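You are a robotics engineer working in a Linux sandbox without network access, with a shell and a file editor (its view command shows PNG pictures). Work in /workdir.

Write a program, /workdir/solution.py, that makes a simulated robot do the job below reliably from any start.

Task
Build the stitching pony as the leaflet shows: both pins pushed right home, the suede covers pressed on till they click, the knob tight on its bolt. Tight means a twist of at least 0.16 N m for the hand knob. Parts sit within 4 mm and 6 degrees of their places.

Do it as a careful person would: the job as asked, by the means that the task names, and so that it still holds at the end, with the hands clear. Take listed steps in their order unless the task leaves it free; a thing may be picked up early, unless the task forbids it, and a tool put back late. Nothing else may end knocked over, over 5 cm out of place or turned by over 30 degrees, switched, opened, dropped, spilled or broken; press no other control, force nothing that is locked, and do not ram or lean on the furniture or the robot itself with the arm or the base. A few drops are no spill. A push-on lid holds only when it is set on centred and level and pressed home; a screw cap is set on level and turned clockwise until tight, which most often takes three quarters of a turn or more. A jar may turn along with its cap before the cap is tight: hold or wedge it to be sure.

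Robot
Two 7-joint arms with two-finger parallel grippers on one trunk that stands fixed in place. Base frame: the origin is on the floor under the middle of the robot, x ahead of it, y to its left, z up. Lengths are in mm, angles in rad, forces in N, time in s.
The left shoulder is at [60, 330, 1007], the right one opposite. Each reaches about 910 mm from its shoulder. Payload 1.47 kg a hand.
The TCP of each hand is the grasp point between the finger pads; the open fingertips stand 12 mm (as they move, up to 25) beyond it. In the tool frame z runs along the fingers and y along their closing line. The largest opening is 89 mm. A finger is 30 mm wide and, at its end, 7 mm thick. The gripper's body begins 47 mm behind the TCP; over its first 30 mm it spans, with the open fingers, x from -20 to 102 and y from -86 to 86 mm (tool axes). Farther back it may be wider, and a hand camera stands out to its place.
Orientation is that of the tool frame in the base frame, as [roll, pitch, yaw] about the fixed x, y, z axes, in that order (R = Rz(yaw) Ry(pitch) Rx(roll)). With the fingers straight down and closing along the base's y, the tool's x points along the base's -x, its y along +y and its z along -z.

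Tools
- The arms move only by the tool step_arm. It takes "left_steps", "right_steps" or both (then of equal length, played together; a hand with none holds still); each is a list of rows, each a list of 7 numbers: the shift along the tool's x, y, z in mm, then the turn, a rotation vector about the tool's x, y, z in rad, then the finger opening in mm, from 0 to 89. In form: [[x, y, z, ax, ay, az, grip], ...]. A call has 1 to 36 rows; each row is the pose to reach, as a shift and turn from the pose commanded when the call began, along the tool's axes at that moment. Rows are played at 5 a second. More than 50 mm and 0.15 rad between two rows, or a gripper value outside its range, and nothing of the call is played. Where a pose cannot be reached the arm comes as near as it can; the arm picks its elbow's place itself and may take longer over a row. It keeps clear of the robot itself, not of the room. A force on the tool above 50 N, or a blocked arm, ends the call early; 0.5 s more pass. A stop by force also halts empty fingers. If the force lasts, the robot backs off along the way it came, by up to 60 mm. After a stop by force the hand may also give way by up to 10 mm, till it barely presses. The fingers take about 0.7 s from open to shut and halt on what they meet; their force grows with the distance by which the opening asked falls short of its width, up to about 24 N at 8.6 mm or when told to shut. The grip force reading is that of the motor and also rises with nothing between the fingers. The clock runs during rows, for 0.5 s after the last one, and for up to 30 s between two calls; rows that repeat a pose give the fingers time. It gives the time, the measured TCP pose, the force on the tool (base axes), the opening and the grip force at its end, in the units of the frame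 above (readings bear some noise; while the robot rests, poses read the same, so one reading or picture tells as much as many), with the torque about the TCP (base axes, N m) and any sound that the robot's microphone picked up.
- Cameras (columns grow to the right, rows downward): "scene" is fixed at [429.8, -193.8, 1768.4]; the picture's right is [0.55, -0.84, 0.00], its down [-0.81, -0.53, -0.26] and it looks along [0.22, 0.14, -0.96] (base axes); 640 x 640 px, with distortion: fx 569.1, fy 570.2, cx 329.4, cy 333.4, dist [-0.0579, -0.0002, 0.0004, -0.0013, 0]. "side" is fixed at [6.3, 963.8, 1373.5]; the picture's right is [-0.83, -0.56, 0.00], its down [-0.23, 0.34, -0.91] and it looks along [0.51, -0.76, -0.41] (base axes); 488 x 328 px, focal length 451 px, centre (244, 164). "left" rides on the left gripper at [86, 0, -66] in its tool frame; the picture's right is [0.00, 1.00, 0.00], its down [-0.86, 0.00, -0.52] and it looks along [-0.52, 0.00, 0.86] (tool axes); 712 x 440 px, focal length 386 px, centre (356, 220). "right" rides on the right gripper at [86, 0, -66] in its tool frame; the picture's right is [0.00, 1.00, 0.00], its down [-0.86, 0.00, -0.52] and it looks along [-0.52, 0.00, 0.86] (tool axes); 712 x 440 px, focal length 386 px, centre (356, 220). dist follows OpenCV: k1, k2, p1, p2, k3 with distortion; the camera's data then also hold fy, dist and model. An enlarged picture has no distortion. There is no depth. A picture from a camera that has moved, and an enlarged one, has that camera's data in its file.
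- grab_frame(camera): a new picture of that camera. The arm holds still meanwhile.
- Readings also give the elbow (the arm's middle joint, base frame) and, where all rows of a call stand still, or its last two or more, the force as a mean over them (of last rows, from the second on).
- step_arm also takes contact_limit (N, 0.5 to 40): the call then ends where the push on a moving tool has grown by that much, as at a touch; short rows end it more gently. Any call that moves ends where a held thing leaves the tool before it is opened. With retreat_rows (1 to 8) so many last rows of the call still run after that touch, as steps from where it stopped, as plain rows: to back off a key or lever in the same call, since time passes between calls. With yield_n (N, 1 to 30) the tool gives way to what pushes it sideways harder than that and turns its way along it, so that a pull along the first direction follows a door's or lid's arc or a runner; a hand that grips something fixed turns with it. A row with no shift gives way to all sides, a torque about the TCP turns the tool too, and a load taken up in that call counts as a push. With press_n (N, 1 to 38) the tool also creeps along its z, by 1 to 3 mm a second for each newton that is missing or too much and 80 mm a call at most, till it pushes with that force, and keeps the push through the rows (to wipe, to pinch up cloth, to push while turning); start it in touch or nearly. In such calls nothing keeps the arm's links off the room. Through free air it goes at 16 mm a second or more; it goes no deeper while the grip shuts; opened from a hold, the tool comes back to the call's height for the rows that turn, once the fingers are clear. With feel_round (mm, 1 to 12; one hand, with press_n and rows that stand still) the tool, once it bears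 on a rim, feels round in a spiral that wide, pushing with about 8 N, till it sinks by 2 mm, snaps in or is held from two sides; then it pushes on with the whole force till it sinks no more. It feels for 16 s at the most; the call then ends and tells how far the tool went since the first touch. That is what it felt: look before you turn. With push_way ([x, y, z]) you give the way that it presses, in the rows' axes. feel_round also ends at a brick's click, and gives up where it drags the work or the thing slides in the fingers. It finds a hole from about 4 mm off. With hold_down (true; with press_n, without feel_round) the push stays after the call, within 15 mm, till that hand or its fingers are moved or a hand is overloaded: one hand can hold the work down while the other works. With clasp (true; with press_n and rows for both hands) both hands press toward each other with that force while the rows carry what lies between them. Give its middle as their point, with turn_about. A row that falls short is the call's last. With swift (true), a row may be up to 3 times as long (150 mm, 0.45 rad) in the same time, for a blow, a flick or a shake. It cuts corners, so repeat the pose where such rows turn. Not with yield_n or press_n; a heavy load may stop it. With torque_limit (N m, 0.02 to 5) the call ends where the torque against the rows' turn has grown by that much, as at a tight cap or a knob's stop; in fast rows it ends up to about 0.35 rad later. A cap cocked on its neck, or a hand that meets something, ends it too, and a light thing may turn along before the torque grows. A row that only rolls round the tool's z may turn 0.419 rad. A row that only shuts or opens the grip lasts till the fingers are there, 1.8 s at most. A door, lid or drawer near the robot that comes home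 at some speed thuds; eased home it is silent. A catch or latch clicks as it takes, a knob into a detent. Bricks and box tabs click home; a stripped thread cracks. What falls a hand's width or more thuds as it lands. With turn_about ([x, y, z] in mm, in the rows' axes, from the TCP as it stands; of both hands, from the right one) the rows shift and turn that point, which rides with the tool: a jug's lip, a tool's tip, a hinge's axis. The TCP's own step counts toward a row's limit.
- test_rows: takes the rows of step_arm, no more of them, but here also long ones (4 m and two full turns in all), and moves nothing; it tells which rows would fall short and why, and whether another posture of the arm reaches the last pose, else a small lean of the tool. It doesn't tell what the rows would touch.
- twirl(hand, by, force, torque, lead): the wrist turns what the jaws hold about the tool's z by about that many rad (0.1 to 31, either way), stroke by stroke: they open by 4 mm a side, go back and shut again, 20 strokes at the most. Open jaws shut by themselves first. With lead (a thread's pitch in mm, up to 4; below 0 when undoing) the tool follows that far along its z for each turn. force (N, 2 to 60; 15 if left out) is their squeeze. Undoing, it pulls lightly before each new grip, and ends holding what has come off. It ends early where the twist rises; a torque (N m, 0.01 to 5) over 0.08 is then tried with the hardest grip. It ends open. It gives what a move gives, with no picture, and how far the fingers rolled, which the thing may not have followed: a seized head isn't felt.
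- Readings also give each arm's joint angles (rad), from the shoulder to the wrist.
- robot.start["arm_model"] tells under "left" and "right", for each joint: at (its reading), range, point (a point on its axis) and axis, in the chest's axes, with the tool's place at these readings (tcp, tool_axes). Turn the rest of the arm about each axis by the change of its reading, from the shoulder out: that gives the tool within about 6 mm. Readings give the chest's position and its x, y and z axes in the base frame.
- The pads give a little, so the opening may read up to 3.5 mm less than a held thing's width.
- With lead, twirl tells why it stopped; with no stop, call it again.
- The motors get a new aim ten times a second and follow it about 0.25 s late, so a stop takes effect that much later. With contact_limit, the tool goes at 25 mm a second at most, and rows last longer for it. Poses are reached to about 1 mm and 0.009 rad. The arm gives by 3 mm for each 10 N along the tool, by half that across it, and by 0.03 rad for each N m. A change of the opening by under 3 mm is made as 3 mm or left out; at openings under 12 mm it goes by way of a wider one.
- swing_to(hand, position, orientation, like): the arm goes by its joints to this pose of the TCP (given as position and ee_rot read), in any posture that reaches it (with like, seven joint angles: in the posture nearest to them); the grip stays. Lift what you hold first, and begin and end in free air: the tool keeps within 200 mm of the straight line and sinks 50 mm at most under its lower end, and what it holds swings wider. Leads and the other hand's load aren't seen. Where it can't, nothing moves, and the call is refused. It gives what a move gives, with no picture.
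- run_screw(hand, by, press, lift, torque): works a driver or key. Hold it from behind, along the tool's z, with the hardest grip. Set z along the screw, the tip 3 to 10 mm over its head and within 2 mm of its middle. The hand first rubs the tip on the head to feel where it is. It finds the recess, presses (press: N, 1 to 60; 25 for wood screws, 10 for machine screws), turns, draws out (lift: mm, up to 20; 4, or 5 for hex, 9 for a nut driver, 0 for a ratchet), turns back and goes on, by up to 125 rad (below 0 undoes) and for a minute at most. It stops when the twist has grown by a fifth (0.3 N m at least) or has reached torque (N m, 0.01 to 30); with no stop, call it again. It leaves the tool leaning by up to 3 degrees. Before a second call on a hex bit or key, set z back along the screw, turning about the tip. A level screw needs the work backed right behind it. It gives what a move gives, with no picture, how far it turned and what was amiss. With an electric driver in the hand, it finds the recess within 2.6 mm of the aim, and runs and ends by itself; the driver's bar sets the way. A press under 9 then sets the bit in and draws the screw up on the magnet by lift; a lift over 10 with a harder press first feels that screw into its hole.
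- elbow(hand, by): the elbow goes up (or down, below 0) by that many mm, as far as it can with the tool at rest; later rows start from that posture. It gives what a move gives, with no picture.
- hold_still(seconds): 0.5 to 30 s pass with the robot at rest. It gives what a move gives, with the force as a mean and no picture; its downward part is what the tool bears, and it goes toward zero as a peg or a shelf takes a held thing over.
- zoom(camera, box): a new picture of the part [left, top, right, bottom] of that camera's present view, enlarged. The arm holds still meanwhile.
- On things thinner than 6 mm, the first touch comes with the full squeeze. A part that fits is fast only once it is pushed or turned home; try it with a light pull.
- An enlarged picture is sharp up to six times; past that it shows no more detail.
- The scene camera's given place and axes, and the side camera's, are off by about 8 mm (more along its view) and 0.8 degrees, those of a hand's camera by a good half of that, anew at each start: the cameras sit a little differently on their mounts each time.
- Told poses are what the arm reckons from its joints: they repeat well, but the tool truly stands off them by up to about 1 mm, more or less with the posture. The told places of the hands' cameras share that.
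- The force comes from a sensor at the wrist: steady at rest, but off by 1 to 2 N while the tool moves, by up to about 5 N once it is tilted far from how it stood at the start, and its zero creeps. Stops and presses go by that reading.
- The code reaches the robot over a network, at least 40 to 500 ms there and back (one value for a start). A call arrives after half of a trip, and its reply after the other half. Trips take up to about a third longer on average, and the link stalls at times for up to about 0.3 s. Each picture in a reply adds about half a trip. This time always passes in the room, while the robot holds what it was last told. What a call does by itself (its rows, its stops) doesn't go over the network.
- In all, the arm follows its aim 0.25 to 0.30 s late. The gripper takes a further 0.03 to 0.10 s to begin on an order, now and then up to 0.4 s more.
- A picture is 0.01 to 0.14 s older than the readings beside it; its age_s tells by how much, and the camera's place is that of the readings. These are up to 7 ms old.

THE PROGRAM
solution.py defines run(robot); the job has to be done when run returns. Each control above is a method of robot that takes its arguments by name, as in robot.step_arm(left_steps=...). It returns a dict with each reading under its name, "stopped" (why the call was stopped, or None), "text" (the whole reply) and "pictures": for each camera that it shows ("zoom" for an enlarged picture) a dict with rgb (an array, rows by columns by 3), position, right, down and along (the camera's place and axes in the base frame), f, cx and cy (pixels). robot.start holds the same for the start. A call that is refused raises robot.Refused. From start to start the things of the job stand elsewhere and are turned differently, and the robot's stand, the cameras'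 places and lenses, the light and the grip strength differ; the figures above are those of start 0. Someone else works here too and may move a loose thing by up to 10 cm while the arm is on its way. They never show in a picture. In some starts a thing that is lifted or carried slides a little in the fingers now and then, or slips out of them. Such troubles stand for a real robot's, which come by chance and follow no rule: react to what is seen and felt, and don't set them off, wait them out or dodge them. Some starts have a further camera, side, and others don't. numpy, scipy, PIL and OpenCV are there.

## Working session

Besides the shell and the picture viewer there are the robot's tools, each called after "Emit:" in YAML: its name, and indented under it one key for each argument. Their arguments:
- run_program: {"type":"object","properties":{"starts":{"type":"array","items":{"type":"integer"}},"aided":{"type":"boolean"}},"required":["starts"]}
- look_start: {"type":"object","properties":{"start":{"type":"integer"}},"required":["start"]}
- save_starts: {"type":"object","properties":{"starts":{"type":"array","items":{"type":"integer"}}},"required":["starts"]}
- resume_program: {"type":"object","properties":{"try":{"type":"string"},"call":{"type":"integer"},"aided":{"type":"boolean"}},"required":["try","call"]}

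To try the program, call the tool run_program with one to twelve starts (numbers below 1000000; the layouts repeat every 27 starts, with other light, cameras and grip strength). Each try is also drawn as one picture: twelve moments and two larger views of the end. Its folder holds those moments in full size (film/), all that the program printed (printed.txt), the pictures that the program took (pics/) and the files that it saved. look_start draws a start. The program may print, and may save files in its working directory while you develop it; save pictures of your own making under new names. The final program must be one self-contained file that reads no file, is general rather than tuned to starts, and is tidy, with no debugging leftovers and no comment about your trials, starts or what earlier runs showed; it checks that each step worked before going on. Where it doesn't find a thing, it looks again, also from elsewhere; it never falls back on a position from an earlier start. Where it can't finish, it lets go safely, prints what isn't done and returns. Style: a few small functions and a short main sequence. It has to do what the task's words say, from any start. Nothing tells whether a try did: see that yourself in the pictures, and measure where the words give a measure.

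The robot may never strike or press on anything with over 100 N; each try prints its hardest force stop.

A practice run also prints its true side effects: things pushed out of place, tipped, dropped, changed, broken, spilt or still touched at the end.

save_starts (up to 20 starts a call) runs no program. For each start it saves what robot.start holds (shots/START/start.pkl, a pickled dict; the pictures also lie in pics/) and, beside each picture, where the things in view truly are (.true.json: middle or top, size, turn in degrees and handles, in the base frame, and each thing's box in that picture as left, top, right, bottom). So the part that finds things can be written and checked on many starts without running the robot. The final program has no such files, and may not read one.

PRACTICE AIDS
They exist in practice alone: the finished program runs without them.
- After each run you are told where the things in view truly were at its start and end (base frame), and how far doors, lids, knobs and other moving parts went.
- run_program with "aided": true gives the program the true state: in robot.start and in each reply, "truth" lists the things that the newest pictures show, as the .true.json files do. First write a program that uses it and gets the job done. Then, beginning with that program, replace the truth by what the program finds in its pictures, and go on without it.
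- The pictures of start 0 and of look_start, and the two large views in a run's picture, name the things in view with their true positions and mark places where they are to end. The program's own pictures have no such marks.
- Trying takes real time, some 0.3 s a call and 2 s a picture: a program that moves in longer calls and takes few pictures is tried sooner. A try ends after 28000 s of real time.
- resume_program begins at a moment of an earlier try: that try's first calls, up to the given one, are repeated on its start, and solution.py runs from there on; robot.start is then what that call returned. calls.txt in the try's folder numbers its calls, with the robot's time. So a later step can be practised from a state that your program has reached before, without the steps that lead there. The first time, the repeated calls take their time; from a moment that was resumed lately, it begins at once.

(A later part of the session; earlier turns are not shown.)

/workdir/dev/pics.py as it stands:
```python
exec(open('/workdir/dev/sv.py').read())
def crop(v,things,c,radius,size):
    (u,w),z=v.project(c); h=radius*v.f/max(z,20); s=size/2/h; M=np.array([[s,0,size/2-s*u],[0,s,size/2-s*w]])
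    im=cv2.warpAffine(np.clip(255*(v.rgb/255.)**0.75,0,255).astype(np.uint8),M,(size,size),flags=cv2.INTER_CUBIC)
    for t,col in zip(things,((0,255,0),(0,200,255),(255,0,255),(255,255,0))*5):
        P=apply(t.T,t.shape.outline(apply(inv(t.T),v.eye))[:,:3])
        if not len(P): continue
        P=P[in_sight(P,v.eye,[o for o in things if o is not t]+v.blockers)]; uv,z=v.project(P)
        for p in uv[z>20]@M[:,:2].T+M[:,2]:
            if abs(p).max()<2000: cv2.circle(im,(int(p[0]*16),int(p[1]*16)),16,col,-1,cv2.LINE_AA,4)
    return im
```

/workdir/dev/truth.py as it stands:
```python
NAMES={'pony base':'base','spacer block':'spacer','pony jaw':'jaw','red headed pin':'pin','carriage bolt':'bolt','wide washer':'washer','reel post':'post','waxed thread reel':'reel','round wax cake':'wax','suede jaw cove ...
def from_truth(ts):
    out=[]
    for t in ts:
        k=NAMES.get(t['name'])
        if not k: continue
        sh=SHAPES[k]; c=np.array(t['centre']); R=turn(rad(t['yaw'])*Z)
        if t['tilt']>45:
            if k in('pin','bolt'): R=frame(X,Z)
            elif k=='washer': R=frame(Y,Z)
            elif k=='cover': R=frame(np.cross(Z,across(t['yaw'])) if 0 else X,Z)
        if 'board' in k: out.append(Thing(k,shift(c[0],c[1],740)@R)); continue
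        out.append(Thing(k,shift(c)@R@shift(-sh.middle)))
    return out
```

```bash
cd /workdir && cat src/f_arms.py; cat runs/050_start22/pics/2264_right.json
```

```text
# ---------------------------------------------------------------- the arms

SAG = 28  # how far a load may slide down unseen


class Trouble(Exception):
    """A step didn't work."""


class NoWay(Trouble):
    """An arm can't make a move, but hasn't met anything."""


class Cell:
    """The robot's last readings and what is known of the things on the table."""

    def __init__(self, robot):
        self.robot, self.state, self.things, self.snapping = robot, dict(robot.start), [], None
        self.front = 0
        self.left, self.right = self.arms = Arm(self, "left"), Arm(self, "right")
        self.left.other, self.right.other = self.right, self.left
        self.scene, self.random = View(robot.start["pictures"]["scene"], lens()), np.random.default_rng(0)

    def call(self, control, **arguments):
        try:
            reply = getattr(self.robot, control)(**arguments)
        except self.robot.Refused as refusal:
            raise NoWay(f"{control} was refused: {refusal}") from None
        self.state.update(reply)
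        if self.snapping and "heard: snap" in reply["text"]:
            self.snapping.fast = True
        return reply

    def park(self):
        for arm in self.arms:
            arm.park()

    def known(self, *but):
        return [thing for thing in self.things if thing.sure and thing not in but]

    def loose(self, *kinds):
        return [thing for thing in self.things if thing.kind in kinds and thing.place is None]

    def built(self, *kinds):
        return [thing for thing in self.things if thing.kind in kinds and thing.place is not None]

    def riders(self, thing):
        return self.built(*RESTS) if thing.kind == "base" else []

    def looks_of(self, thing):
        """A copy of the thing to look for, in one piece with what is built on it, and the other things that may hide it."""
        riders = self.riders(thing)
        return Thing(thing.kind, thing.T, self.pony if riders else None), self.known(thing, *riders)

    def add(self, part, place):
        """Note that a part is built."""
        part.place = place
        parts = [(inv(self.base.T) @ thing.T, thing.shape) for thing in self.built("base", *RESTS)]
        self.pony = Shape([apply(T, hull.points) for T, shape in parts for hull in shape.hulls],
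                          [(apply(T, loop), T[:3, :3] @ normal) for T, shape in parts for loop, normal in shape.marks])

    def move(self, thing, T):
        """Note a thing's new pose; what is built on it goes with it."""
        for rider in self.riders(thing):
            rider.T = T @ inv(thing.T) @ rider.T
        thing.T = T

    def picture(self, middle, radius):
        """What the fixed camera sees round a point."""
        pixel, depth = self.scene.project(middle)
        half = radius * self.scene.f / depth
        corners = np.clip([pixel - half, pixel + half], 0, self.scene.levels[0].shape[1::-1])
        picture = self.call("zoom", camera="scene", box=corners.astype(int).ravel().tolist())["pictures"]["zoom"]
        return View(picture, self.scene.lens, self.left.body() + self.right.body())


class Arm:
    def __init__(self, cell, name):
        self.cell, self.name, self.lens = cell, name, lens()
        self.chain = Chain(cell.state["arm_model"][name], cell.state["chest position"])
        self.grip, self.load, self.hold, self.span, self.down, self.claim = 89.0, None, None, None, None, []
        self.T = self.aim = self.reading()
        self.mount = inv(self.T) @ View(cell.state["pictures"][name], self.lens).told

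    def read(self, key):
        return np.array(self.cell.state[f"{self.name}_{key}"])

    def reading(self):
        return pose(Rotation.from_euler("xyz", self.read("ee_rot")).as_matrix(), self.read("position"))

    @property
    def joints(self):
        return self.read("joint angles")

    @property
    def width(self):
        return int(np.clip(self.read("width").round(), 0, 89))

    def body(self):
        balls = Balls(self.chain.forward(self.joints)[1], Chain.RADII)
        return [Thing("arm", np.eye(4), balls), Thing("palm", self.T, palm(self.width)), Thing("fingers", self.T, fingers(self.width))]

    def reserve(self, *poses):
        """Keep the other arm out of the room that this one needs to go to these poses."""
        self.claim = [part.at(shift(T[:3, 3] - self.T[:3, 3]) @ part.T) for T in poses for part in self.body()]

    def obstacles(self, *but):
        return self.cell.known(self.load, *but) + self.other.body() + self.other.claim

    def carry(self, thing):
        self.load, self.hold = thing, thing and inv(self.T) @ thing.T

    def settle(self, T):
        """Note where the tool is, and with it the load, unless that has slipped out."""
        self.T = T
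        if self.load:
            self.load.T = T @ self.hold
            if self.width < max(self.span - 6, self.span / 2):
                lost, self.load, self.span = self.load, None, None
                lost.sure = False
                raise Trouble(f"the {lost.kind} slipped out of the {self.name} hand")

    def step(self, poses, **options):
        """Play the poses in one call. Gives the reason if that ended early."""
        start, end = self.aim, poses[-1]
        rows = [[*D[:3, 3].tolist(), *rotvec(D).tolist(), self.grip] for D in inv(start) @ poses]
        reply = self.cell.call("step_arm", **{self.name + "_steps": rows}, **options)
        T, way, stopped = self.reading(), end[:3, 3] - start[:3, 3], reply["stopped"]
        if stopped and "row's line" in stopped:
            self.aim = blend(start, end, (T[:3, 3] - start[:3, 3]) @ way / (way @ way + 1e-9))
        elif stopped or "press_n" in options or norm(T[:3, 3] - end[:3, 3]) > 6 or norm(rotvec(inv(T) @ end)) > 0.05:
            self.aim, stopped = T, stopped or "out of reach" in reply["text"] and "a pose was out of reach"
        elif end is not start:
            self.aim = blend(end, T, 0.3)
        if reply["stopped"]:
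            self.other.aim = self.other.reading()
        self.settle(T)
        return stopped

    def play(self, poses, **options):
        for chunk in np.array_split(poses, (len(poses) + 35) // 36):
            if stopped := self.step(chunk, **options):
                return stopped

    def line(self, T, pace=35, **options):
        """Move straight to the pose, by so many mm a row, but only as far as the wrist stays clear."""
        D = inv(self.aim) @ T
        count = int(max(norm(D[:3, 3]) / pace, norm(rotvec(D)) / 0.12)) + 1
        poses = np.array([blend(self.aim, T, k / count) for k in range(count + 1)])
        wrist = carry(poses @ inv(self.aim), self.chain.forward(self.joints)[1][6:])
        room = (gap(wrist, self.cell.known(self.load), 70) - Chain.RADII[6:]).min(1)
        free = poses[np.minimum.accumulate(room) >= min(room[0] - 0.5, 1)][1:]
        stopped = self.play(free, **options) if len(free) else None
        return stopped or ("the wrist has no room" if len(free) < count else None)

    def open(self, width):
        if width != self.grip:
            self.grip = float(width)
            self.step([self.aim])

    def posture(self, poses, obstacles):
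        """The price and joint angles of the best posture at the first pose from which the other poses can follow."""
        prices, later = np.zeros(1), None
        for T in poses[::-1]:
            joints = self.chain.inverse(T)[::2]
            if not len(joints):
                return np.inf, None
            balls = self.chain.forward(joints)[1]
            room = (gap(balls, obstacles, 110) - Chain.RADII).min(1)
            own = self.chain.awkwardness(joints, balls) + np.where(room > 4, np.maximum(40 - room, 0) / 15, np.inf)
            prices = own / len(poses) + (0 if later is None else (prices + 2 * cdist(joints, later, "chebyshev") ** 2).min(1))
            later = joints
        best = (prices + 0.08 * np.abs(later - self.joints).sum(1)).argmin()
        return prices[best], later[best]

    def room(self, tools, obstacles):
        """The least gap between the hand or its load and the obstacles, at each of these poses."""
        points = hand_points(self.width, 14)
        if self.load:
            points = np.r_[points, apply(self.hold, self.load.shape.spread(10))]
        return gap(carry(tools, points), obstacles).min(1)

    def clearance(self, joints, obstacles):
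        """Per posture: the room to the obstacles and to the other hand, how far a load is over the table,
        the room that it would have if it sagged, and how far it is below a safe height."""
        tools, balls = self.chain.forward(joints)
        room = np.minimum(self.room(tools, obstacles), (gap(balls, obstacles, 100) - Chain.RADII).min(1))
        berth = gap(carry(tools, hand_points(self.width, 24)), self.other.body()[1:], 80, False).min(1)
        sagged = gap(carry(tools @ self.hold, self.load.shape.spread(10)) - SAG * Z, obstacles).min(1) if self.load else room
        return np.c_[room, berth, tools[:, 0, 3] - self.cell.front, sagged, TABLE + 280 - tools[:, 2, 3]]

    def route(self, goal):
        """Postures that lead to the goal with room to spare all the way."""
        start, obstacles, random = self.joints, self.obstacles(), self.cell.random
        ends = self.clearance(np.array([start, goal]), obstacles)

        @functools.cache
        def free(a, b, wish):
            joints = np.linspace(nodes[a], nodes[b], int(np.abs(nodes[b] - nodes[a]).max() / 0.04) + 4)
            away = np.array([np.abs(joints - end).max(1) for end in (start, goal)])[..., None]
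            needed = np.minimum((ends[:, None] - 2 + 1.3 * wish[0] * away).min(0)[:, :len(wish)], wish)
            return all((self.clearance(joints[k::4], obstacles)[:, :len(wish)] >= needed[k::4]).all() for k in (2, 0, 1, 3))

        nodes, blocked = [start, goal, self.chain.rest], collections.defaultdict(list)
        for end, lift in itertools.product((start, goal, (start + goal) / 2), ((0, 0, 50), (0, 0, 120), (0, 0, 200), (-90, 0, 220))):
            found = self.chain.inverse(shift(lift) @ self.chain.forward(end)[0])
            nodes += list(found[np.argsort(norm(found - end, axis=1))[:1]])
        wishes = [(22, 55, 0, 10, 0)] * 2 + [(22, 55, 0, 10)] * 2 + [(22, 55, 0)] * 2 if self.load else []
        for wish, spread in zip(wishes + [(22, 55)] * 3 + [(12,)] * 3, itertools.cycle((0.2, 0.35, 0.6, 0.8))):
            lengths = cdist(nodes, nodes) + 0.3
            for _ in range(60):
                for a, b in blocked[wish]:
                    lengths[a, b] = lengths[b, a] = np.inf
                route, before = [0], dijkstra(lengths, indices=1, return_predecessors=True)[1]
                while before[route[-1]] >= 0:
                    route.append(before[route[-1]])
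                if route[-1] != 1:
                    break
                bad = next((edge for edge in zip(route, route[1:]) if not free(*edge, wish)), None)
                if not bad:
                    return [nodes[k] for k in route]
                blocked[wish].append(bad)
            more = start + random.random((60, 1)) * (goal - start) + random.normal(0, spread, (60, 7))
            more = more[self.chain.allows(more)]
            nodes += list(more[(self.clearance(more, obstacles)[:, :len(wish)] >= np.add(wish, 7)).all(1)][:12]) if len(more) else []
        raise NoWay(f"the {self.name} arm finds no free way")

    def trace(self, goal):
        """The tool's poses, a row apart, on the way of the joints to a posture."""
        tools = self.chain.forward(np.linspace(self.joints, goal, 200))[0]
        turns = np.arccos(np.clip((np.einsum("nij,nij->n", tools[1:, :3, :3], tools[:-1, :3, :3]) - 1) / 2, -1, 1))
        lengths = np.maximum(norm(np.diff(tools[:, :3, 3], axis=0), axis=1) / 44, turns / 0.125)
        lengths = np.cumsum(np.maximum(lengths, np.abs(goal - self.joints).max() / 199 / 0.18))
        return tools[np.searchsorted(lengths, np.linspace(0, lengths[-1], int(lengths[-1]) + 2))]

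    def legs(self, route):
        """Postures along the route, so close that the tool goes nearly straight between them and the robot seeks no way of its own."""
        for a, b in zip(route, route[1:]):
            points = self.chain.forward(np.linspace(a, b, 9))[0][:, :3, 3]
            bow = points - np.linspace(points[0], points[-1], 9)
            yield from np.linspace(a, b, int(np.sqrt(max(norm(bow, axis=1).max() / 70, -bow[:, 2].min() / 20))) + 2)[1:]

    def swing(self, goal):
        """Travel to a posture by the joints; where that is refused, lead the tool along the same way."""
        for joints in self.legs(self.route(goal)):
            T = self.chain.forward(joints)[0]
            try:
                stopped = self.cell.call("swing_to", hand=self.name, position=T[:3, 3].tolist(), like=joints.tolist(),
                                         orientation=Rotation.from_matrix(T[:3, :3]).as_euler("xyz").tolist())["stopped"]
                self.aim = self.reading()
                self.settle(self.aim)
            except NoWay:
                stopped = self.play(self.trace(joints))
            if stopped:
                raise (NoWay if "reach" in stopped else Trouble)(f"the {self.name} arm was stopped: {stopped}")

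    def go(self, *poses, but=()):
        """Travel to the first pose, in a posture that also suits the others."""
        price, joints = self.posture(poses, self.obstacles(*but))
        if price == np.inf:
            raise NoWay(f"a pose is beyond the {self.name} arm")
        self.swing(joints)

    @property
    def parked(self):
        return norm(self.T[:3, 3] - self.chain.forward(self.chain.rest)[0][:3, 3]) < 30

    def park(self):
        if not self.parked:
            self.swing(self.chain.rest)

    def back_off(self):
        """Move a little way up or back, to where there is the most room."""
        ways = unit([Z, Z - 0.9 * self.T[:3, 2], -self.T[:3, 2]])
        way = max(ways, key=lambda way: self.room([shift(k * way) @ self.T for k in (4, 8, 15, 25, 50)], self.obstacles()).sum())
        self.line(shift(50 * way) @ self.aim, 5, contact_limit=15)

    def picture(self):
        view = View(self.cell.call("grab_frame", camera=self.name)["pictures"][self.name], self.lens)
        self.settle(view.told @ inv(self.mount))
        view.blockers = self.body()[2:] + self.other.body()
        return view

    def look(self, target, distance, direction=Z):
        """Bring the camera to where it sees the target from about this distance and direction."""
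        obstacles, options = self.obstacles(), []
        screens = [t for t in obstacles if t not in self.other.claim and gap(target, [t], table=False) > 5]
        sides = np.vstack([Z] + [ring(np.sin(a), np.cos(a), 16) for a in rad([15, 30, 45, 60, 75])])
        eyes = np.vstack([target + k * distance * sides for k in (1, 1.25, 1.6)])
        prices = 3 * norm(unit(eyes - target) - unit(direction), axis=1) + 2 * norm(eyes - target, axis=1) / distance
        prices += [5 * (not in_sight(target[None], eye, screens, 4)[0]) for eye in eyes]
        rolls = spins(12) @ turn(-0.15 * X) @ inv(CAMERA)
        tools = (np.array([frame(target - eye, X, eye) for eye in eyes])[:, None] @ rolls).reshape(-1, 4, 4)
        prices = np.repeat(prices, len(rolls)) + self.chain.strain(tools) + np.maximum(-tools[:, 2, 0], 0)
        prices += 0.15 * (3 - np.einsum("nij,ij->n", tools[:, :3, :3], self.T[:3, :3]))
        prices[gap(carry(tools, hand_points(self.width, 24)), obstacles).min(1) < 28] = np.inf
        for k in np.argsort(prices)[:300]:
            if len(options) < 14 and prices[k] < np.inf:
                price, joints = self.posture([tools[k]], obstacles)
                if price < np.inf:
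                    options.append((price + prices[k] + 0.3 * norm(joints - self.joints), joints))
        if not options:
            raise NoWay(f"the {self.name} camera finds no view")
        self.swing(min(options, key=lambda option: option[0])[1])
        return self.picture()
{"position": [435.4, -147.7, 859.6], "right": [0.6103, 0.4997, 0.6146], "down": [0.2414, -0.8563, 0.4565], "along": [0.7545, -0.1302, -0.6433], "f": 386.4, "cx": 356.0, "cy": 220.0, "age_s": 0.043}
```

```bash
cd /workdir && cat dev/rec.py dev/debug.py dev/build.py
```

```text
exec(open('/workdir/dev/pics.py').read())
def records(run):
    out=[]
    with open(f'/workdir/runs/{run}/rec.pkl','rb') as f:
        while 1:
            try: out.append(pickle.load(f))
            except EOFError: return out
class Run:
    def __init__(s,run):
        s.run=run; s.recs=records(run); s.start=s.recs[0]['start']; s.cell=Cell(types.SimpleNamespace(start=s.start))
        s.pics={r['k']:r for r in s.recs if r['what']=='picture'}
        s.files=sorted([f for f in glob.glob(f'/workdir/runs/{run}/pics/*.png') if '/000_' not in f],key=lambda f:int(f.split('/')[-1].split('_')[0]))[-len(s.pics):] if s.pics else []
        cks=sorted(glob.glob(f'/workdir/runs/{run}/ck*.pkl'))
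        s.ck=pickle.load(open(cks[0],'rb')) if cks else None
    def view(s,k,T,kind='lens'):
        r=s.pics[k]; c=s.cell; c.state.update(r['state'])
        for a in c.arms: a.T=a.reading()
        p=dict(r['pic'],rgb=cv2.imread(s.files[k-1])[...,::-1]); L=lens(); L.T,L.kind=T,kind
        if r['cam']=='scene': v=View(p,L,c.left.body()+c.right.body()); L.grey=s.ck and s.ck['scene'][1]
        else:
            a=getattr(c,r['cam']); v=View(p,L); a.T=v.told@inv(a.mount); v.blockers=a.body()[2:]+a.other.body(); L.grey=s.ck and s.ck['arms'][a is c.right][1]
        v.rgb,v.cam=p['rgb'],r['cam']; return v
    def world(s,things,arms=()):
        c=s.cell; c.things=[]
        for k,T,p,su,f in things:
            if k=='clutter': continue
            t=Thing(k,T); t.place,t.sure,t.fast=p,su,f; c.things.append(t)
        c.base=c.loose('base')[0] if c.loose('base') else c.built('base')[0]
        for t in c.built(*RESTS)[:1]: c.add(t,t.place)
        for a,(T,hold,span,load) in zip(c.arms,arms): a.T,a.hold,a.span,a.load=T,hold,span,c.things[load] if load is not None else None
    def event(s,r):
        views=[s.view(*v) for v in r['views']]; s.world(r['things'],r['arms'])
        return s.cell,views,s.cell.things[r['index']] if r['index'] is not None else Thing(*r['thing'][:2])
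import os,sys,time,pickle,traceback
exec(open('/workdir/dev/truth.py').read())
np.set_printoptions(precision=1,suppress=True,linewidth=200)
class D: n=0; cell=None; depth=0; truth=[]; pics=0
LOG=open('log.txt','w')
def say(*a):
    print(f"[{D.n} {D.cell.state['clock']:.0f}s c{time.process_time():.0f}]"+' '*D.depth,*a,file=LOG,flush=True)
_print=print
def print(*a,**k):
    if 'file' not in k: say('PRINT',*a)
    _print(*a,**k)
REC=open('rec.pkl','wb')
def rec(**k): pickle.dump(dict(k,n=D.n),REC); REC.flush()
def slim(cell): return {k:v for k,v in cell.state.items() if k.startswith(('left_','right_','clock'))}
def wrap(name,owner=None):
    def deco(f):
        old=getattr(owner,name) if owner else globals()[name]
        def new(*a,**k): return f(old,*a,**k)
        setattr(owner,name,new) if owner else globals().__setitem__(name,new)
    return deco
@wrap('call',Cell)
def _(old,cell,c,**k):
    D.n+=1; D.cell=cell; before={a.name:(a.joints,a.aim) for a in cell.arms}; t0=cell.state['clock']
    try: r=old(cell,c,**k)
    except Trouble as e: say('REFUSED',str(e)[:150]); rec(what='refused',control=c,args=k,before=before,text=str(e)); raise
    if r.get('pictures'): D.pics+=1; rec(what='picture',k=D.pics,cam=k['camera'],pic={a:b for a,b in list(r['pictures'].values())[0].items() if a!='rgb'},state=slim(cell))
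    else: rec(what='move',control=c,args=k,before=before,state=slim(cell),dt=cell.state['clock']-t0,stopped=r['stopped'])
    if r.get('truth'): D.truth=r['truth']
    extra=' | '.join(l for l in r['text'].split('\n') if l and not l.startswith(('left_','right_','clock','chest','right joints','left joints','taken','truth')))
    if extra and (c=='step_arm' or c=='swing_to' and r['stopped']): say('  >',extra.split('; the commanded')[0].replace('the force on the tool changed by as much as was asked','CONTACT')[:260])
    return r
def terr(t):
    c=[np.array(x['centre']) for x in D.truth if NAMES.get(x['name'])==t.kind]
    return f" true{t.middle-min(c,key=lambda p:norm(p-t.middle))}" if c else ''
def shot(views,things,tag,but=()):
    ims=[]
    for v in views[:4]:
        im=np.clip(255*(v.levels[0]/255.)**0.75,0,255).astype(np.uint8); im=cv2.resize(im,None,fx=1.5,fy=1.5,interpolation=cv2.INTER_CUBIC)
        for t,col in zip(things,((0,255,0),(0,200,255),(255,0,255),(255,255,0))*5):
            P=apply(t.T,t.shape.outline(apply(inv(t.T),v.eye))[:,:3])
            if not len(P): continue
            P=P[in_sight(P,v.eye,[o for o in D.cell.known(t,*but)+v.blockers])]; uv,z=v.project(P)
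            for u in (uv[(z>20)&v.covers(uv)]+.5)*1.5-.5: cv2.circle(im,(int(u[0]*16),int(u[1]*16)),16,col,-1,cv2.LINE_AA,4)
        ims.append(im if im.shape[0]<=660 else cv2.resize(im,(im.shape[1]*660//im.shape[0],660),interpolation=cv2.INTER_AREA))
    if ims: cv2.imwrite(f'd{D.n:04d}_{tag}.jpg',np.hstack([np.pad(i,((0,660-i.shape[0]),(0,0),(0,0))) for i in ims])[...,::-1],[1,85])
@wrap('__init__',View)
def _(old,v,*a,**k): old(v,*a,**k); v.k=D.pics
def pack(t): return (t.kind,t.T,t.place,t.sure,t.fast)
def dump(what,views,t,**k):
    c=D.cell; rec(what=what,views=[(v.k,v.lens.T,v.lens.kind) for v in views],things=[pack(x) for x in c.things],thing=pack(t),index=c.things.index(t) if t in c.things else None,truth=D.truth,arms=[(a.T,a.hold,a.span,a.load and c.things.index(a.load)) for a in c.arms],**k)
def delta(t,T0): return f"d{t.middle-apply(T0,t.shape.middle)} r{np.degrees(rotvec(t.T@inv(T0)))}"
def share(t,views): c,o=D.cell.looks_of(t); m=confirmed(c,views,o); return f"share {m.mean():.2f}/{len(m)}"
@wrap('find')
def _(old,kind,views,*a,**k):
    t,s=old(kind,views,*a,**k); dump('find',views,t,area=a[0],share=s); say('find',kind,t.middle,'up',t.T[2,:3].round(2).tolist(),f'{s:.2f}',len(views),'views'+terr(t))
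    if D.depth and len(views)<=4: shot(views,[t],'find_'+kind.replace(' ','_'),[x for x in D.cell.things if x not in a[1]])
    return t,s
@wrap('recheck')
def _(old,cell,t,views,*a):
    T0=t.T; dump('recheck',views,t,weight=a[0],poses=a[1:])
    try: old(cell,t,views,*a)
    finally: say('recheck',t.kind,delta(t,T0),share(t,views),len(views),'views'+terr(t)); (shot(views,[t],'re_'+t.kind.replace(' ','_')) if t.place is None else 0)
@wrap('see_load')
def _(old,arm,views,seat=None):
    t=arm.load; T0=t.T; dump('load',views,t,arm=arm.name); old(arm,views,seat); R=arm.T[:3,:3]
    say('load',t.kind,'tool d',(t.middle-apply(T0,t.shape.middle))@R,'r',np.degrees(rotvec(t.T@inv(T0)))@R,share(t,views),len(views),'views'+terr(t))
    shot(views,[t]+[x for x in D.cell.built('base',*RESTS) if norm(x.middle-t.middle)<300],'load_'+t.kind)
@wrap('push')
def _(old,arm,tool,axis,force,pace=1.6):
    r=old(arm,tool,axis,force,pace); e=arm.T[:3,3]-tool[:3,3]
    say(f'push {force} short {-e@axis:.1f} side',e-axis*(e@axis),'F',arm.read('force'),'w',arm.read('width')); return r
@wrap('click')
def _(old,arm,t,tool,axis,reach):
    r=old(arm,t,tool,axis,reach); say('click',r,t.fast,'short %.1f'%((tool-arm.T)[:3,3]@axis),'F',arm.read('force')); return r
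@wrap('start_thread')
def _(old,arm,idle):
    r=old(arm,idle); say('thread',r,'idle',idle,'F',arm.read('force')); return r
@wrap('screw')
def _(old,arm,angle,*a,**k):
    r=old(arm,angle,*a,**k); say(f"screw {angle:.2f} -> {r[0]:.2f} Mz {arm.read('moment')@arm.T[:3,2]:.3f} F",arm.read('force')@arm.T[:3,:3],'w',arm.read('width'),'at',arm.T[:3,3],'q7',arm.joints[6].round(2),'elbow',arm.read('elbow')); return r
@wrap('grip')
def _(old,plan,t):
    say('grip',t.kind,plan.arm.name,f'price {plan.price:.1f} w {plan.width}','z',plan.start[:3,2].round(2).tolist(),'->',plan.end[:3,2].round(2).tolist(),'local',(inv(t.T)@plan.start)[:3,3])
    try: return old(plan,t)
    finally: say(' width',plan.arm.read('width'),'F',plan.arm.read('force'))
@wrap('withdraw')
def _(old,arm,t,seat):
    old(arm,t,seat); say(f'rest {t.kind} short {seat.short(t):.1f} fast {t.fast}')
@wrap('swing',Arm)
def _(old,arm,goal):
    t=arm.cell.state['clock']; old(arm,goal); e=np.abs(arm.joints-goal).max()
    d=norm(arm.chain.forward(arm.joints)[1]-arm.chain.forward(goal)[1],axis=1).max()
    if d>60: say(f'swing {arm.name} ended {e:.1f} rad, {d:.0f} mm off')
def nest(name):
    @wrap(name)
    def _(old,*a,**k):
        say(name.upper(),*[x.kind if isinstance(x,(Thing,Seat)) else x for x in a if isinstance(x,(Thing,Seat,str))],*[f'STAGE {x.T[:3,3]} up{x.T[2,:3]}' for x in a if isinstance(x,Seat) and x.carrier is not D.cell.base]); D.depth+=1
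        try: return old(*a,**k)
        finally: D.depth-=1
for name in ('locate','put','steady','press','tighten','set_down','clear_hands','install','lay_base'): nest(name)
def keep(cell):
    T=cell.things
    pickle.dump(dict(n=D.n,things=[(t.kind,t.T,t.place,t.sure,t.fast) for t in T],arms=[(a.lens.T,a.lens.grey,a.grip,a.mount,a.aim) for a in cell.arms],scene=(cell.scene.lens.T,cell.scene.lens.grey),start=D.start,state={k:v for k,v in cell.state.items() if k!='pictures'}),open(f'ck{D.n}.pkl','wb'))
    say('checkpoint',D.n)
def restore(robot,path):
    d=pickle.load(open(path,'rb')); now=dict(robot.start); robot.start.update(d['start']); D.start=d['start']; cell=D.cell=Cell(robot); D.n=d['n']; cell.state.update(d['state']); cell.state.update(now)
    for k,T,p,s,f in d['things']: t=Thing(k,T); t.place,t.sure,t.fast=p,s,f; cell.things.append(t)
    cell.base=cell.things[0]; cell.front=table_front(cell)[0]; [cell.add(t,t.place) for t in cell.built(*RESTS)[:1]]; cell.scene.lens.T,cell.scene.lens.grey=d['scene']
    for a,x in zip(cell.arms,d['arms']): a.lens.T,a.lens.grey,a.grip,a.mount,a.aim=x; a.T=a.reading()
    return cell
@wrap('clear_hands')
def _(old,cell):
    D.troubles=getattr(D,'troubles',0)+1
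    if D.troubles>getattr(D,'most',14) or cell.state['clock']>3000: raise SystemExit('dev stop')
    old(cell)
@wrap('persist')
def _(old,cell,step,*a):
    if getattr(D,'resumed',0) and (step is survey or a and not cell.loose(*a)): return
    if getattr(D,'stop',None) in a: raise Trouble('dev stop')
    old(cell,step,*a); keep(cell)
@wrap('run')
def _(old,robot):
    global Cell
    if RESUME:
        cell=restore(robot,RESUME); rec(what='start',start=D.start); D.resumed=1; Cell=lambda r:cell
    else:
        rec(what='start',start={k:v for k,v in robot.start.items() if k!='truth'}); D.start={k:v for k,v in robot.start.items() if k!='truth'}; D.cell=type('C',(),dict(state=robot.start))
    try: old(robot)
    except SystemExit: _print('DEV STOP')
    except Exception: say(traceback.format_exc()); _print('CRASH',traceback.format_exc()[-300:])
    import resource; _print('cpu',round(time.process_time()),'MB',resource.getrusage(0).ru_maxrss//1024)
RESUME=None
import glob,sys
def source(extra=(),main=True):
    fs=sorted(glob.glob('/workdir/src/*.py'))
    if not main: fs=[f for f in fs if 'z_main' not in f]
    return ''.join(open(f).read() for f in fs)+''.join('\n\n'+open(f).read() for f in extra)
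if __name__=='__main__':
    open('/workdir/solution.py','w').write(source(sys.argv[1:]))
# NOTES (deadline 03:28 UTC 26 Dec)
Leaflet order: 1 base; 2 spacer into socket middle (holes low, along base axis); 3 two jaws (bent inward); 4 two pins from opposite ends;
5 two covers; 6 bolt from the post-hole end ("left"); 7 washer; 8 knob (hub first); 9 wax into recess + post into small hole; 10 reel on post.
Layouts (27): base any yaw; jaws standing/leaning/lying on things; covers lying; spacer sometimes lying; pins sometimes off cradle.
shots/0..19,27,28 saved (layouts 20..26 kept unseen so far). Table z=740, boards' top 749.
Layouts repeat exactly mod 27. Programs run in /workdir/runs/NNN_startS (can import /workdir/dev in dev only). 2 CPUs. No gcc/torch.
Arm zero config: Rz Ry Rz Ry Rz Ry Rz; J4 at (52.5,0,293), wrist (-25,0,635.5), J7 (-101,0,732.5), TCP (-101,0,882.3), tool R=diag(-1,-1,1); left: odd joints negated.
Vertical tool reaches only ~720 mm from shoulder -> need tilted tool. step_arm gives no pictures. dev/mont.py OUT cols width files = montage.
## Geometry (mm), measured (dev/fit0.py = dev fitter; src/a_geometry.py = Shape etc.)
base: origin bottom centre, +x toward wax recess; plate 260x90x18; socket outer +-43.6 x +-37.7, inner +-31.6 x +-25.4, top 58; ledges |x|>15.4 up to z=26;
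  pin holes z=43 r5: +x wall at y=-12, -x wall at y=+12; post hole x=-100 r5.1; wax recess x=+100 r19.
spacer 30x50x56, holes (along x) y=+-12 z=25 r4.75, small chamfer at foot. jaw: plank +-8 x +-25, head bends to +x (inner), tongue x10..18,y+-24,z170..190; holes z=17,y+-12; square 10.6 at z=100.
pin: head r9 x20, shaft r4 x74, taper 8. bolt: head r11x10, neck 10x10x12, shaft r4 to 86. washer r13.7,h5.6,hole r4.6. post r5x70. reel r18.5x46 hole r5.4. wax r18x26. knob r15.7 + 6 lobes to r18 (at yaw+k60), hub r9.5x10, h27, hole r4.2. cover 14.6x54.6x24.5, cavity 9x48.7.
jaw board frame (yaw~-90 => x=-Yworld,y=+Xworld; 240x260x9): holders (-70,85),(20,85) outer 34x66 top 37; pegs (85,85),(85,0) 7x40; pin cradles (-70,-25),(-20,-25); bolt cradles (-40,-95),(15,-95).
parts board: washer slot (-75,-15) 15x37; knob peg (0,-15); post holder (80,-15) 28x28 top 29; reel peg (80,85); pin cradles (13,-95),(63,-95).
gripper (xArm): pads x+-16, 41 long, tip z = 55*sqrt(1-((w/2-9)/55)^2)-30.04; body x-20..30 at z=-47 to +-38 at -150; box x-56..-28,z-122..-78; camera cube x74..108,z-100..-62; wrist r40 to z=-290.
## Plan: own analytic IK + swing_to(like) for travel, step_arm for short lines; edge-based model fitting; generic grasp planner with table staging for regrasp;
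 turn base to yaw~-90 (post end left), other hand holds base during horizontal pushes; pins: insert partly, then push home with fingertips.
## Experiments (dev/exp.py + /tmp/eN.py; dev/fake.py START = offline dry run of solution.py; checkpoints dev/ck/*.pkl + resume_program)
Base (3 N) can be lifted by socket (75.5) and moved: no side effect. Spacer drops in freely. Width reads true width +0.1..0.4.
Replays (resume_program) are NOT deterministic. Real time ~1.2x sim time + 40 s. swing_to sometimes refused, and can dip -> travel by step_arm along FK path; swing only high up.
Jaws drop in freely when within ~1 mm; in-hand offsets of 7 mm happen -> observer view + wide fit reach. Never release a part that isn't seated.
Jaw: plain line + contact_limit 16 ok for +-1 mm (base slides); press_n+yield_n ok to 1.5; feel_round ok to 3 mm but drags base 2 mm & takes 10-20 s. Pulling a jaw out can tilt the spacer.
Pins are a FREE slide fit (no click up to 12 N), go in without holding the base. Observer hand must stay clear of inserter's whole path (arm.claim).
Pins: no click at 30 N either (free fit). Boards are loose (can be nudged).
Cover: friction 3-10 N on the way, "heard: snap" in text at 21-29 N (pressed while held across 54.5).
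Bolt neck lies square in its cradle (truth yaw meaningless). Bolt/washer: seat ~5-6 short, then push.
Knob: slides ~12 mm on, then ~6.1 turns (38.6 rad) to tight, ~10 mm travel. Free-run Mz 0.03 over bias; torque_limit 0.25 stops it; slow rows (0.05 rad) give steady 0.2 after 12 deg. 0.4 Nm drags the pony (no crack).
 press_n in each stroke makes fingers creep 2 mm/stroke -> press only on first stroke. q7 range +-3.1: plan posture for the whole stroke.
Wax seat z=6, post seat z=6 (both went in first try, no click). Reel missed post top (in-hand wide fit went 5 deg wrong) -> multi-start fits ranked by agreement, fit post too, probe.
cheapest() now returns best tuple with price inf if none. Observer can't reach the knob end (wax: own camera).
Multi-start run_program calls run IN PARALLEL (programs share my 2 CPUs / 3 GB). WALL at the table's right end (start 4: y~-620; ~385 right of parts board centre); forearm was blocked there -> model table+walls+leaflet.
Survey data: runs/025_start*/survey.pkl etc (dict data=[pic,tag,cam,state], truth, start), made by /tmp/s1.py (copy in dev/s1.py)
Table axis-aligned, 1350x800; right wall y = (mid between boards) - 675 +-15 (worst -620); leaflet = A-frame 420 wide, foot x 750-920, yaw +-15.
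```

```bash
cd /workdir && cat dev/pics.py; ls runs/050_start22/pics | grep png | sort -n | head -30 | tr '\n' ' '; sed -n 1,60p runs/050_start22/calls.txt | awk '{print $1,$4}' | tr '\n' ' '; sed -n 1,238p src/a_geometry.py
```

```text
exec(open('/workdir/dev/sv.py').read())
def crop(v,things,c,radius,size):
    (u,w),z=v.project(c); h=radius*v.f/max(z,20); s=size/2/h; M=np.array([[s,0,size/2-s*u],[0,s,size/2-s*w]])
    im=cv2.warpAffine(np.clip(255*(v.rgb/255.)**0.75,0,255).astype(np.uint8),M,(size,size),flags=cv2.INTER_CUBIC)
    for t,col in zip(things,((0,255,0),(0,200,255),(255,0,255),(255,255,0))*5):
        P=apply(t.T,t.shape.outline(apply(inv(t.T),v.eye))[:,:3])
        if not len(P): continue
        P=P[in_sight(P,v.eye,[o for o in things if o is not t]+v.blockers)]; uv,z=v.project(P)
        for p in uv[z>20]@M[:,:2].T+M[:,2]:
            if abs(p).max()<2000: cv2.circle(im,(int(p[0]*16),int(p[1]*16)),16,col,-1,cv2.LINE_AA,4)
    return im
000_left.png 000_right.png 000_scene.png 000_side.png 005_zoom.png 006_zoom.png 007_zoom.png 008_zoom.png 011_left.png 013_left.png 015_left.png 018_left.png 020_left.png 023_left.png 028_right.png 030_right.png 032_right.png 035_right.png 038_right.png 040_right.png 044_right.png 047_right.png 051_right.png 057_left.png 061_left.png 065_left.png 067_left.png 070_left.png 075_left.png 081_left.png 1 swing_to 2 swing_to 3 swing_to 4 zoom 5 zoom 6 zoom 7 zoom 8 swing_to 9 grab_frame 10 swing_to 11 grab_frame 12 swing_to 13 grab_frame 14 swing_to 15 grab_frame 16 swing_to 17 grab_frame 18 swing_to 19 grab_frame 20 swing_to 21 swing_to 22 swing_to 23 grab_frame 24 swing_to 25 grab_frame 26 swing_to 27 grab_frame 28 swing_to 29 grab_frame 30 swing_to 31 swing_to 32 grab_frame 33 swing_to 34 grab_frame 35 swing_to 36 swing_to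 37 grab_frame 38 swing_to 39 swing_to 40 grab_frame 41 swing_to 42 swing_to 43 grab_frame 44 swing_to 45 swing_to 46 swing_to 47 swing_to 48 grab_frame 49 swing_to 50 swing_to 51 grab_frame 52 swing_to 53 swing_to 54 grab_frame 55 swing_to 56 grab_frame 57 swing_to 58 grab_frame 59 step_arm 60 swing_to import collections
import contextlib
import functools
import itertools

import cv2
import numpy as np
from scipy.linalg import block_diag
from scipy.sparse.csgraph import dijkstra
from scipy.spatial import ConvexHull
from scipy.spatial.distance import cdist
from scipy.spatial.transform import Rotation

# ---------------------------------------------------------------- geometry

X, Y, Z = np.eye(3)
rad = np.radians
norm = np.linalg.norm


def unit(v):
    v = np.asarray(v, float)
    return v / np.maximum(norm(v, axis=-1, keepdims=True), 1e-12)


def pose(R=np.eye(3), p=(0, 0, 0)):
    T = np.eye(4)
    T[:3, :3], T[:3, 3] = R, p
    return T


def shift(*p):
    return pose(p=np.ravel(p))


def turn(vector, about=(0, 0, 0)):
    R = Rotation.from_rotvec(vector).as_matrix()
    return pose(R, about - R @ about)


def inv(T):
    return pose(T[:3, :3].T, -T[:3, :3].T @ T[:3, 3])


def apply(T, points):
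    return np.asarray(points) @ T[:3, :3].T + T[:3, 3]


def rotvec(T):
    return Rotation.from_matrix(T[:3, :3]).as_rotvec()


def frame(z, x, p=(0, 0, 0)):
    """The pose at p with this z axis and its x axis as near to x as can be."""
    z = unit(z)
    y = unit(np.cross(z, np.asarray(x) + [1e-7, 2e-7, 3e-7]))
    return pose(np.c_[np.cross(y, z), y, z], p)


def blend(A, B, share):
    D = inv(A) @ B
    return A @ pose(turn(rotvec(D) * share)[:3, :3], D[:3, 3] * share)


def box(xs, ys, zs):
    return np.array(list(itertools.product(xs, ys, zs)), float)


def ring(radius, z, sides=24):
    a = np.arange(sides) * 2 * np.pi / sides
    return np.c_[radius * np.cos(a), radius * np.sin(a), np.full(sides, z)]


def lathe(*profile):
    return np.vstack([ring(radius, z) for radius, z in profile])


def prism(profile, half):
    return np.array([(x, y, z) for x, z in profile for y in (-half, half)], float)


def mark(loop, normal, at):
    """The outline of a hole in the face with this normal."""
    return apply(frame(normal, Y, at), loop), np.asarray(normal, float)


def oblong(a, b):
    return np.array([(-a, -b, 0), (a, -b, 0), (a, b, 0), (-a, b, 0)], float)


class Shape:
    """A union of convex solids, with marks (outlines of holes) on their faces."""

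    def __init__(self, solids, marks=(), step=3.0):
        self.hulls = [ConvexHull(s) for s in solids]
        self.planes = [np.unique(h.equations.round(5), axis=0) for h in self.hulls]
        self.corners = np.vstack(solids)
        self.low, self.high = self.corners.min(0), self.corners.max(0)
        self.middle, self.radius = (self.low + self.high) / 2, norm(self.high - self.low) / 2
        self.marks, self.step = marks, step

    def edges(self):
        """Rows of point, tangent, the normals on both sides, and how squarely both must face the eye for the edge to show."""
        lines = [line for hull in self.hulls for line in self._hull_lines(hull)]
        edges = self._real(self._sample(lines, self.step))
        lines = [(a, b, n, n, 0.3) for loop, n in self.marks for a, b in zip(loop, np.roll(loop, 1, 0))]
        return np.vstack([edges, self._sample(lines, self.step)]) if lines else edges

    def skin(self):
        """Points spread over the surface."""
        step = max(self.step, 4.0)
        skin = np.vstack([h.points[h.vertices] for h in self.hulls] + [self._skin(h, step) for h in self.hulls])
        skin = skin[self.distance(skin) > -0.3]
        return skin[np.sort(np.unique((skin / step).round(), axis=0, return_index=True)[1])]

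    @functools.cache
    def spread(self, step):
        """Points on the surface, about this far apart."""
        return self.skin[np.unique((self.skin / step).round(), axis=0, return_index=True)[1]]

    @staticmethod
    def _hull_lines(hull):
        for i, others in enumerate(hull.neighbors):
            for k, j in enumerate(others):
                n, m = hull.equations[i, :3], hull.equations[j, :3]
                if j > i and n @ m < 0.9999:
                    yield (*hull.points[np.delete(hull.simplices[i], k)], n, m, 0.12 if n @ m < 0.9 else 1)

    @staticmethod
    def _sample(lines, step):
        rows = []
        for a, b, n, m, facing in lines:
            count = max(1, round(norm(b - a) / step))
            rows += [np.r_[a + (b - a) * (k + 0.5) / count, unit(b - a), n, m, facing] for k in range(count)]
        return np.array(rows)

    def _real(self, edges):
        """Leave out the seams where two solids meet flush."""
        p, n, m = edges[:, :3], edges[:, 6:9], edges[:, 9:12]
        cos = (n * m).sum(1, keepdims=True)
        shut_n = self.distance(p + 0.1 * n - 0.3 * unit(m - cos * n)) < 0
        shut_m = self.distance(p + 0.1 * m - 0.3 * unit(n - cos * m)) < 0
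        hollow = self.distance(p + 0.3 * unit(n + m)) < 0
        return edges[~(shut_n | shut_m) | (hollow & (shut_n != shut_m))]

    @staticmethod
    def _skin(hull, step):
        points = []
        for a, b, c in hull.points[hull.simplices]:
            n = int(max(norm(b - a), norm(c - a), norm(c - b)) / step) + 1
            u, v = np.triu_indices(n + 1)
            points.append(a + np.outer(u / n, b - a) + np.outer(1 - v / n, c - a))
        return np.vstack(points)

    def distance(self, points):
        """A lower bound on the distance from the shape, below zero inside it."""
        return np.min([(planes[:, :3] @ points.T + planes[:, 3:]).max(0) for planes in self.planes], axis=0)

    def hides(self, points, eye, margin=-0.25):
        """Whether the shape, grown by the margin, lies between each point and the eye."""
        hidden = np.zeros(len(points), bool)
        for planes in self.planes:
            a = planes[:, :3] @ points.T + planes[:, 3:] - margin
            b = (planes[:, :3] @ eye + planes[:, 3] - margin)[:, None]
            t = a / np.where(np.abs(a - b) < 1e-9, 1e-9, a - b)
            enter = np.where((a > 0) & (b <= 0), t, 0).max(0)
            leave = np.where((a <= 0) & (b > 0), t, 1).min(0)
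            hidden |= (enter < leave) & ~((a > 0) & (b > 0)).any(0)
        return hidden

    def outline(self, eye):
        """The edge samples that show from the eye."""
        e = self.edges
        sight = unit(eye - e[:, :3])
        a, b = (sight * e[:, 6:9]).sum(1), (sight * e[:, 9:12]).sum(1)
        e = e[((a > 0) != (b > 0)) | (np.minimum(a, b) > e[:, 12])]
        return e[~self.hides(e[:, :3], eye)]


class Balls:
    """A union of spheres, to stand for an arm."""

    def __init__(self, centres, radii):
        self.centres, self.radii = centres, radii
        self.low, self.high = (centres - radii[:, None]).min(0), (centres + radii[:, None]).max(0)
        self.middle, self.radius = (self.low + self.high) / 2, norm(self.high - self.low) / 2

    def distance(self, points):
        return (cdist(self.centres, points) - self.radii[:, None]).min(0)

    def hides(self, points, eye, margin=0.0):
        sight, offset = points - eye, self.centres - eye
        along = offset @ unit(sight).T
        aside = (offset**2).sum(1)[:, None] - along**2
        return ((aside < (self.radii[:, None] + margin) ** 2) & (along > 0) & (along < norm(sight, axis=1))).any(0)


class Thing:
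    """A shape at a pose. A built part has its place on the base, a missing one isn't sure, one that has clicked or is threaded on is fast."""

    def __init__(self, kind, T, shape=None):
        self.kind, self.T, self.shape = kind, T, shape or SHAPES[kind]
        self.place, self.sure, self.fast = None, True, False

    @property
    def middle(self):
        return apply(self.T, self.shape.middle)

    def at(self, T):
        return Thing(self.kind, T, self.shape)

    def hides(self, points, eye, margin):
        back = inv(self.T)
        return self.shape.hides(apply(back, points), apply(back, eye), margin)


def gap(points, things, cap=30.0, table=True):
    """How far the points are from the things and the table, up to the cap."""
    flat = points.reshape(-1, 3)
    gaps = np.minimum(flat[:, 2] - TABLE if table else np.full(len(flat), cap), cap)
    low, high = flat.min(0), flat.max(0)
    for thing in things:
        shape, middle = thing.shape, thing.middle
        if norm(np.clip(middle, low, high) - middle) < shape.radius + cap:
            local = (flat - thing.T[:3, 3]) @ thing.T[:3, :3]
            inside = np.abs(local - shape.middle) < (shape.high - shape.low) / 2 + cap
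            near = np.flatnonzero(inside[:, 0] & inside[:, 1] & inside[:, 2])
            if len(near):
                gaps[near] = np.minimum(gaps[near], shape.distance(local[near]))
    return gaps.reshape(points.shape[:-1])


def carry(poses, points):
    """The points at each of the poses."""
    poses = np.asarray(poses)
    return points @ np.swapaxes(poses[..., :3, :3], -1, -2) + poses[..., None, :3, 3]
```

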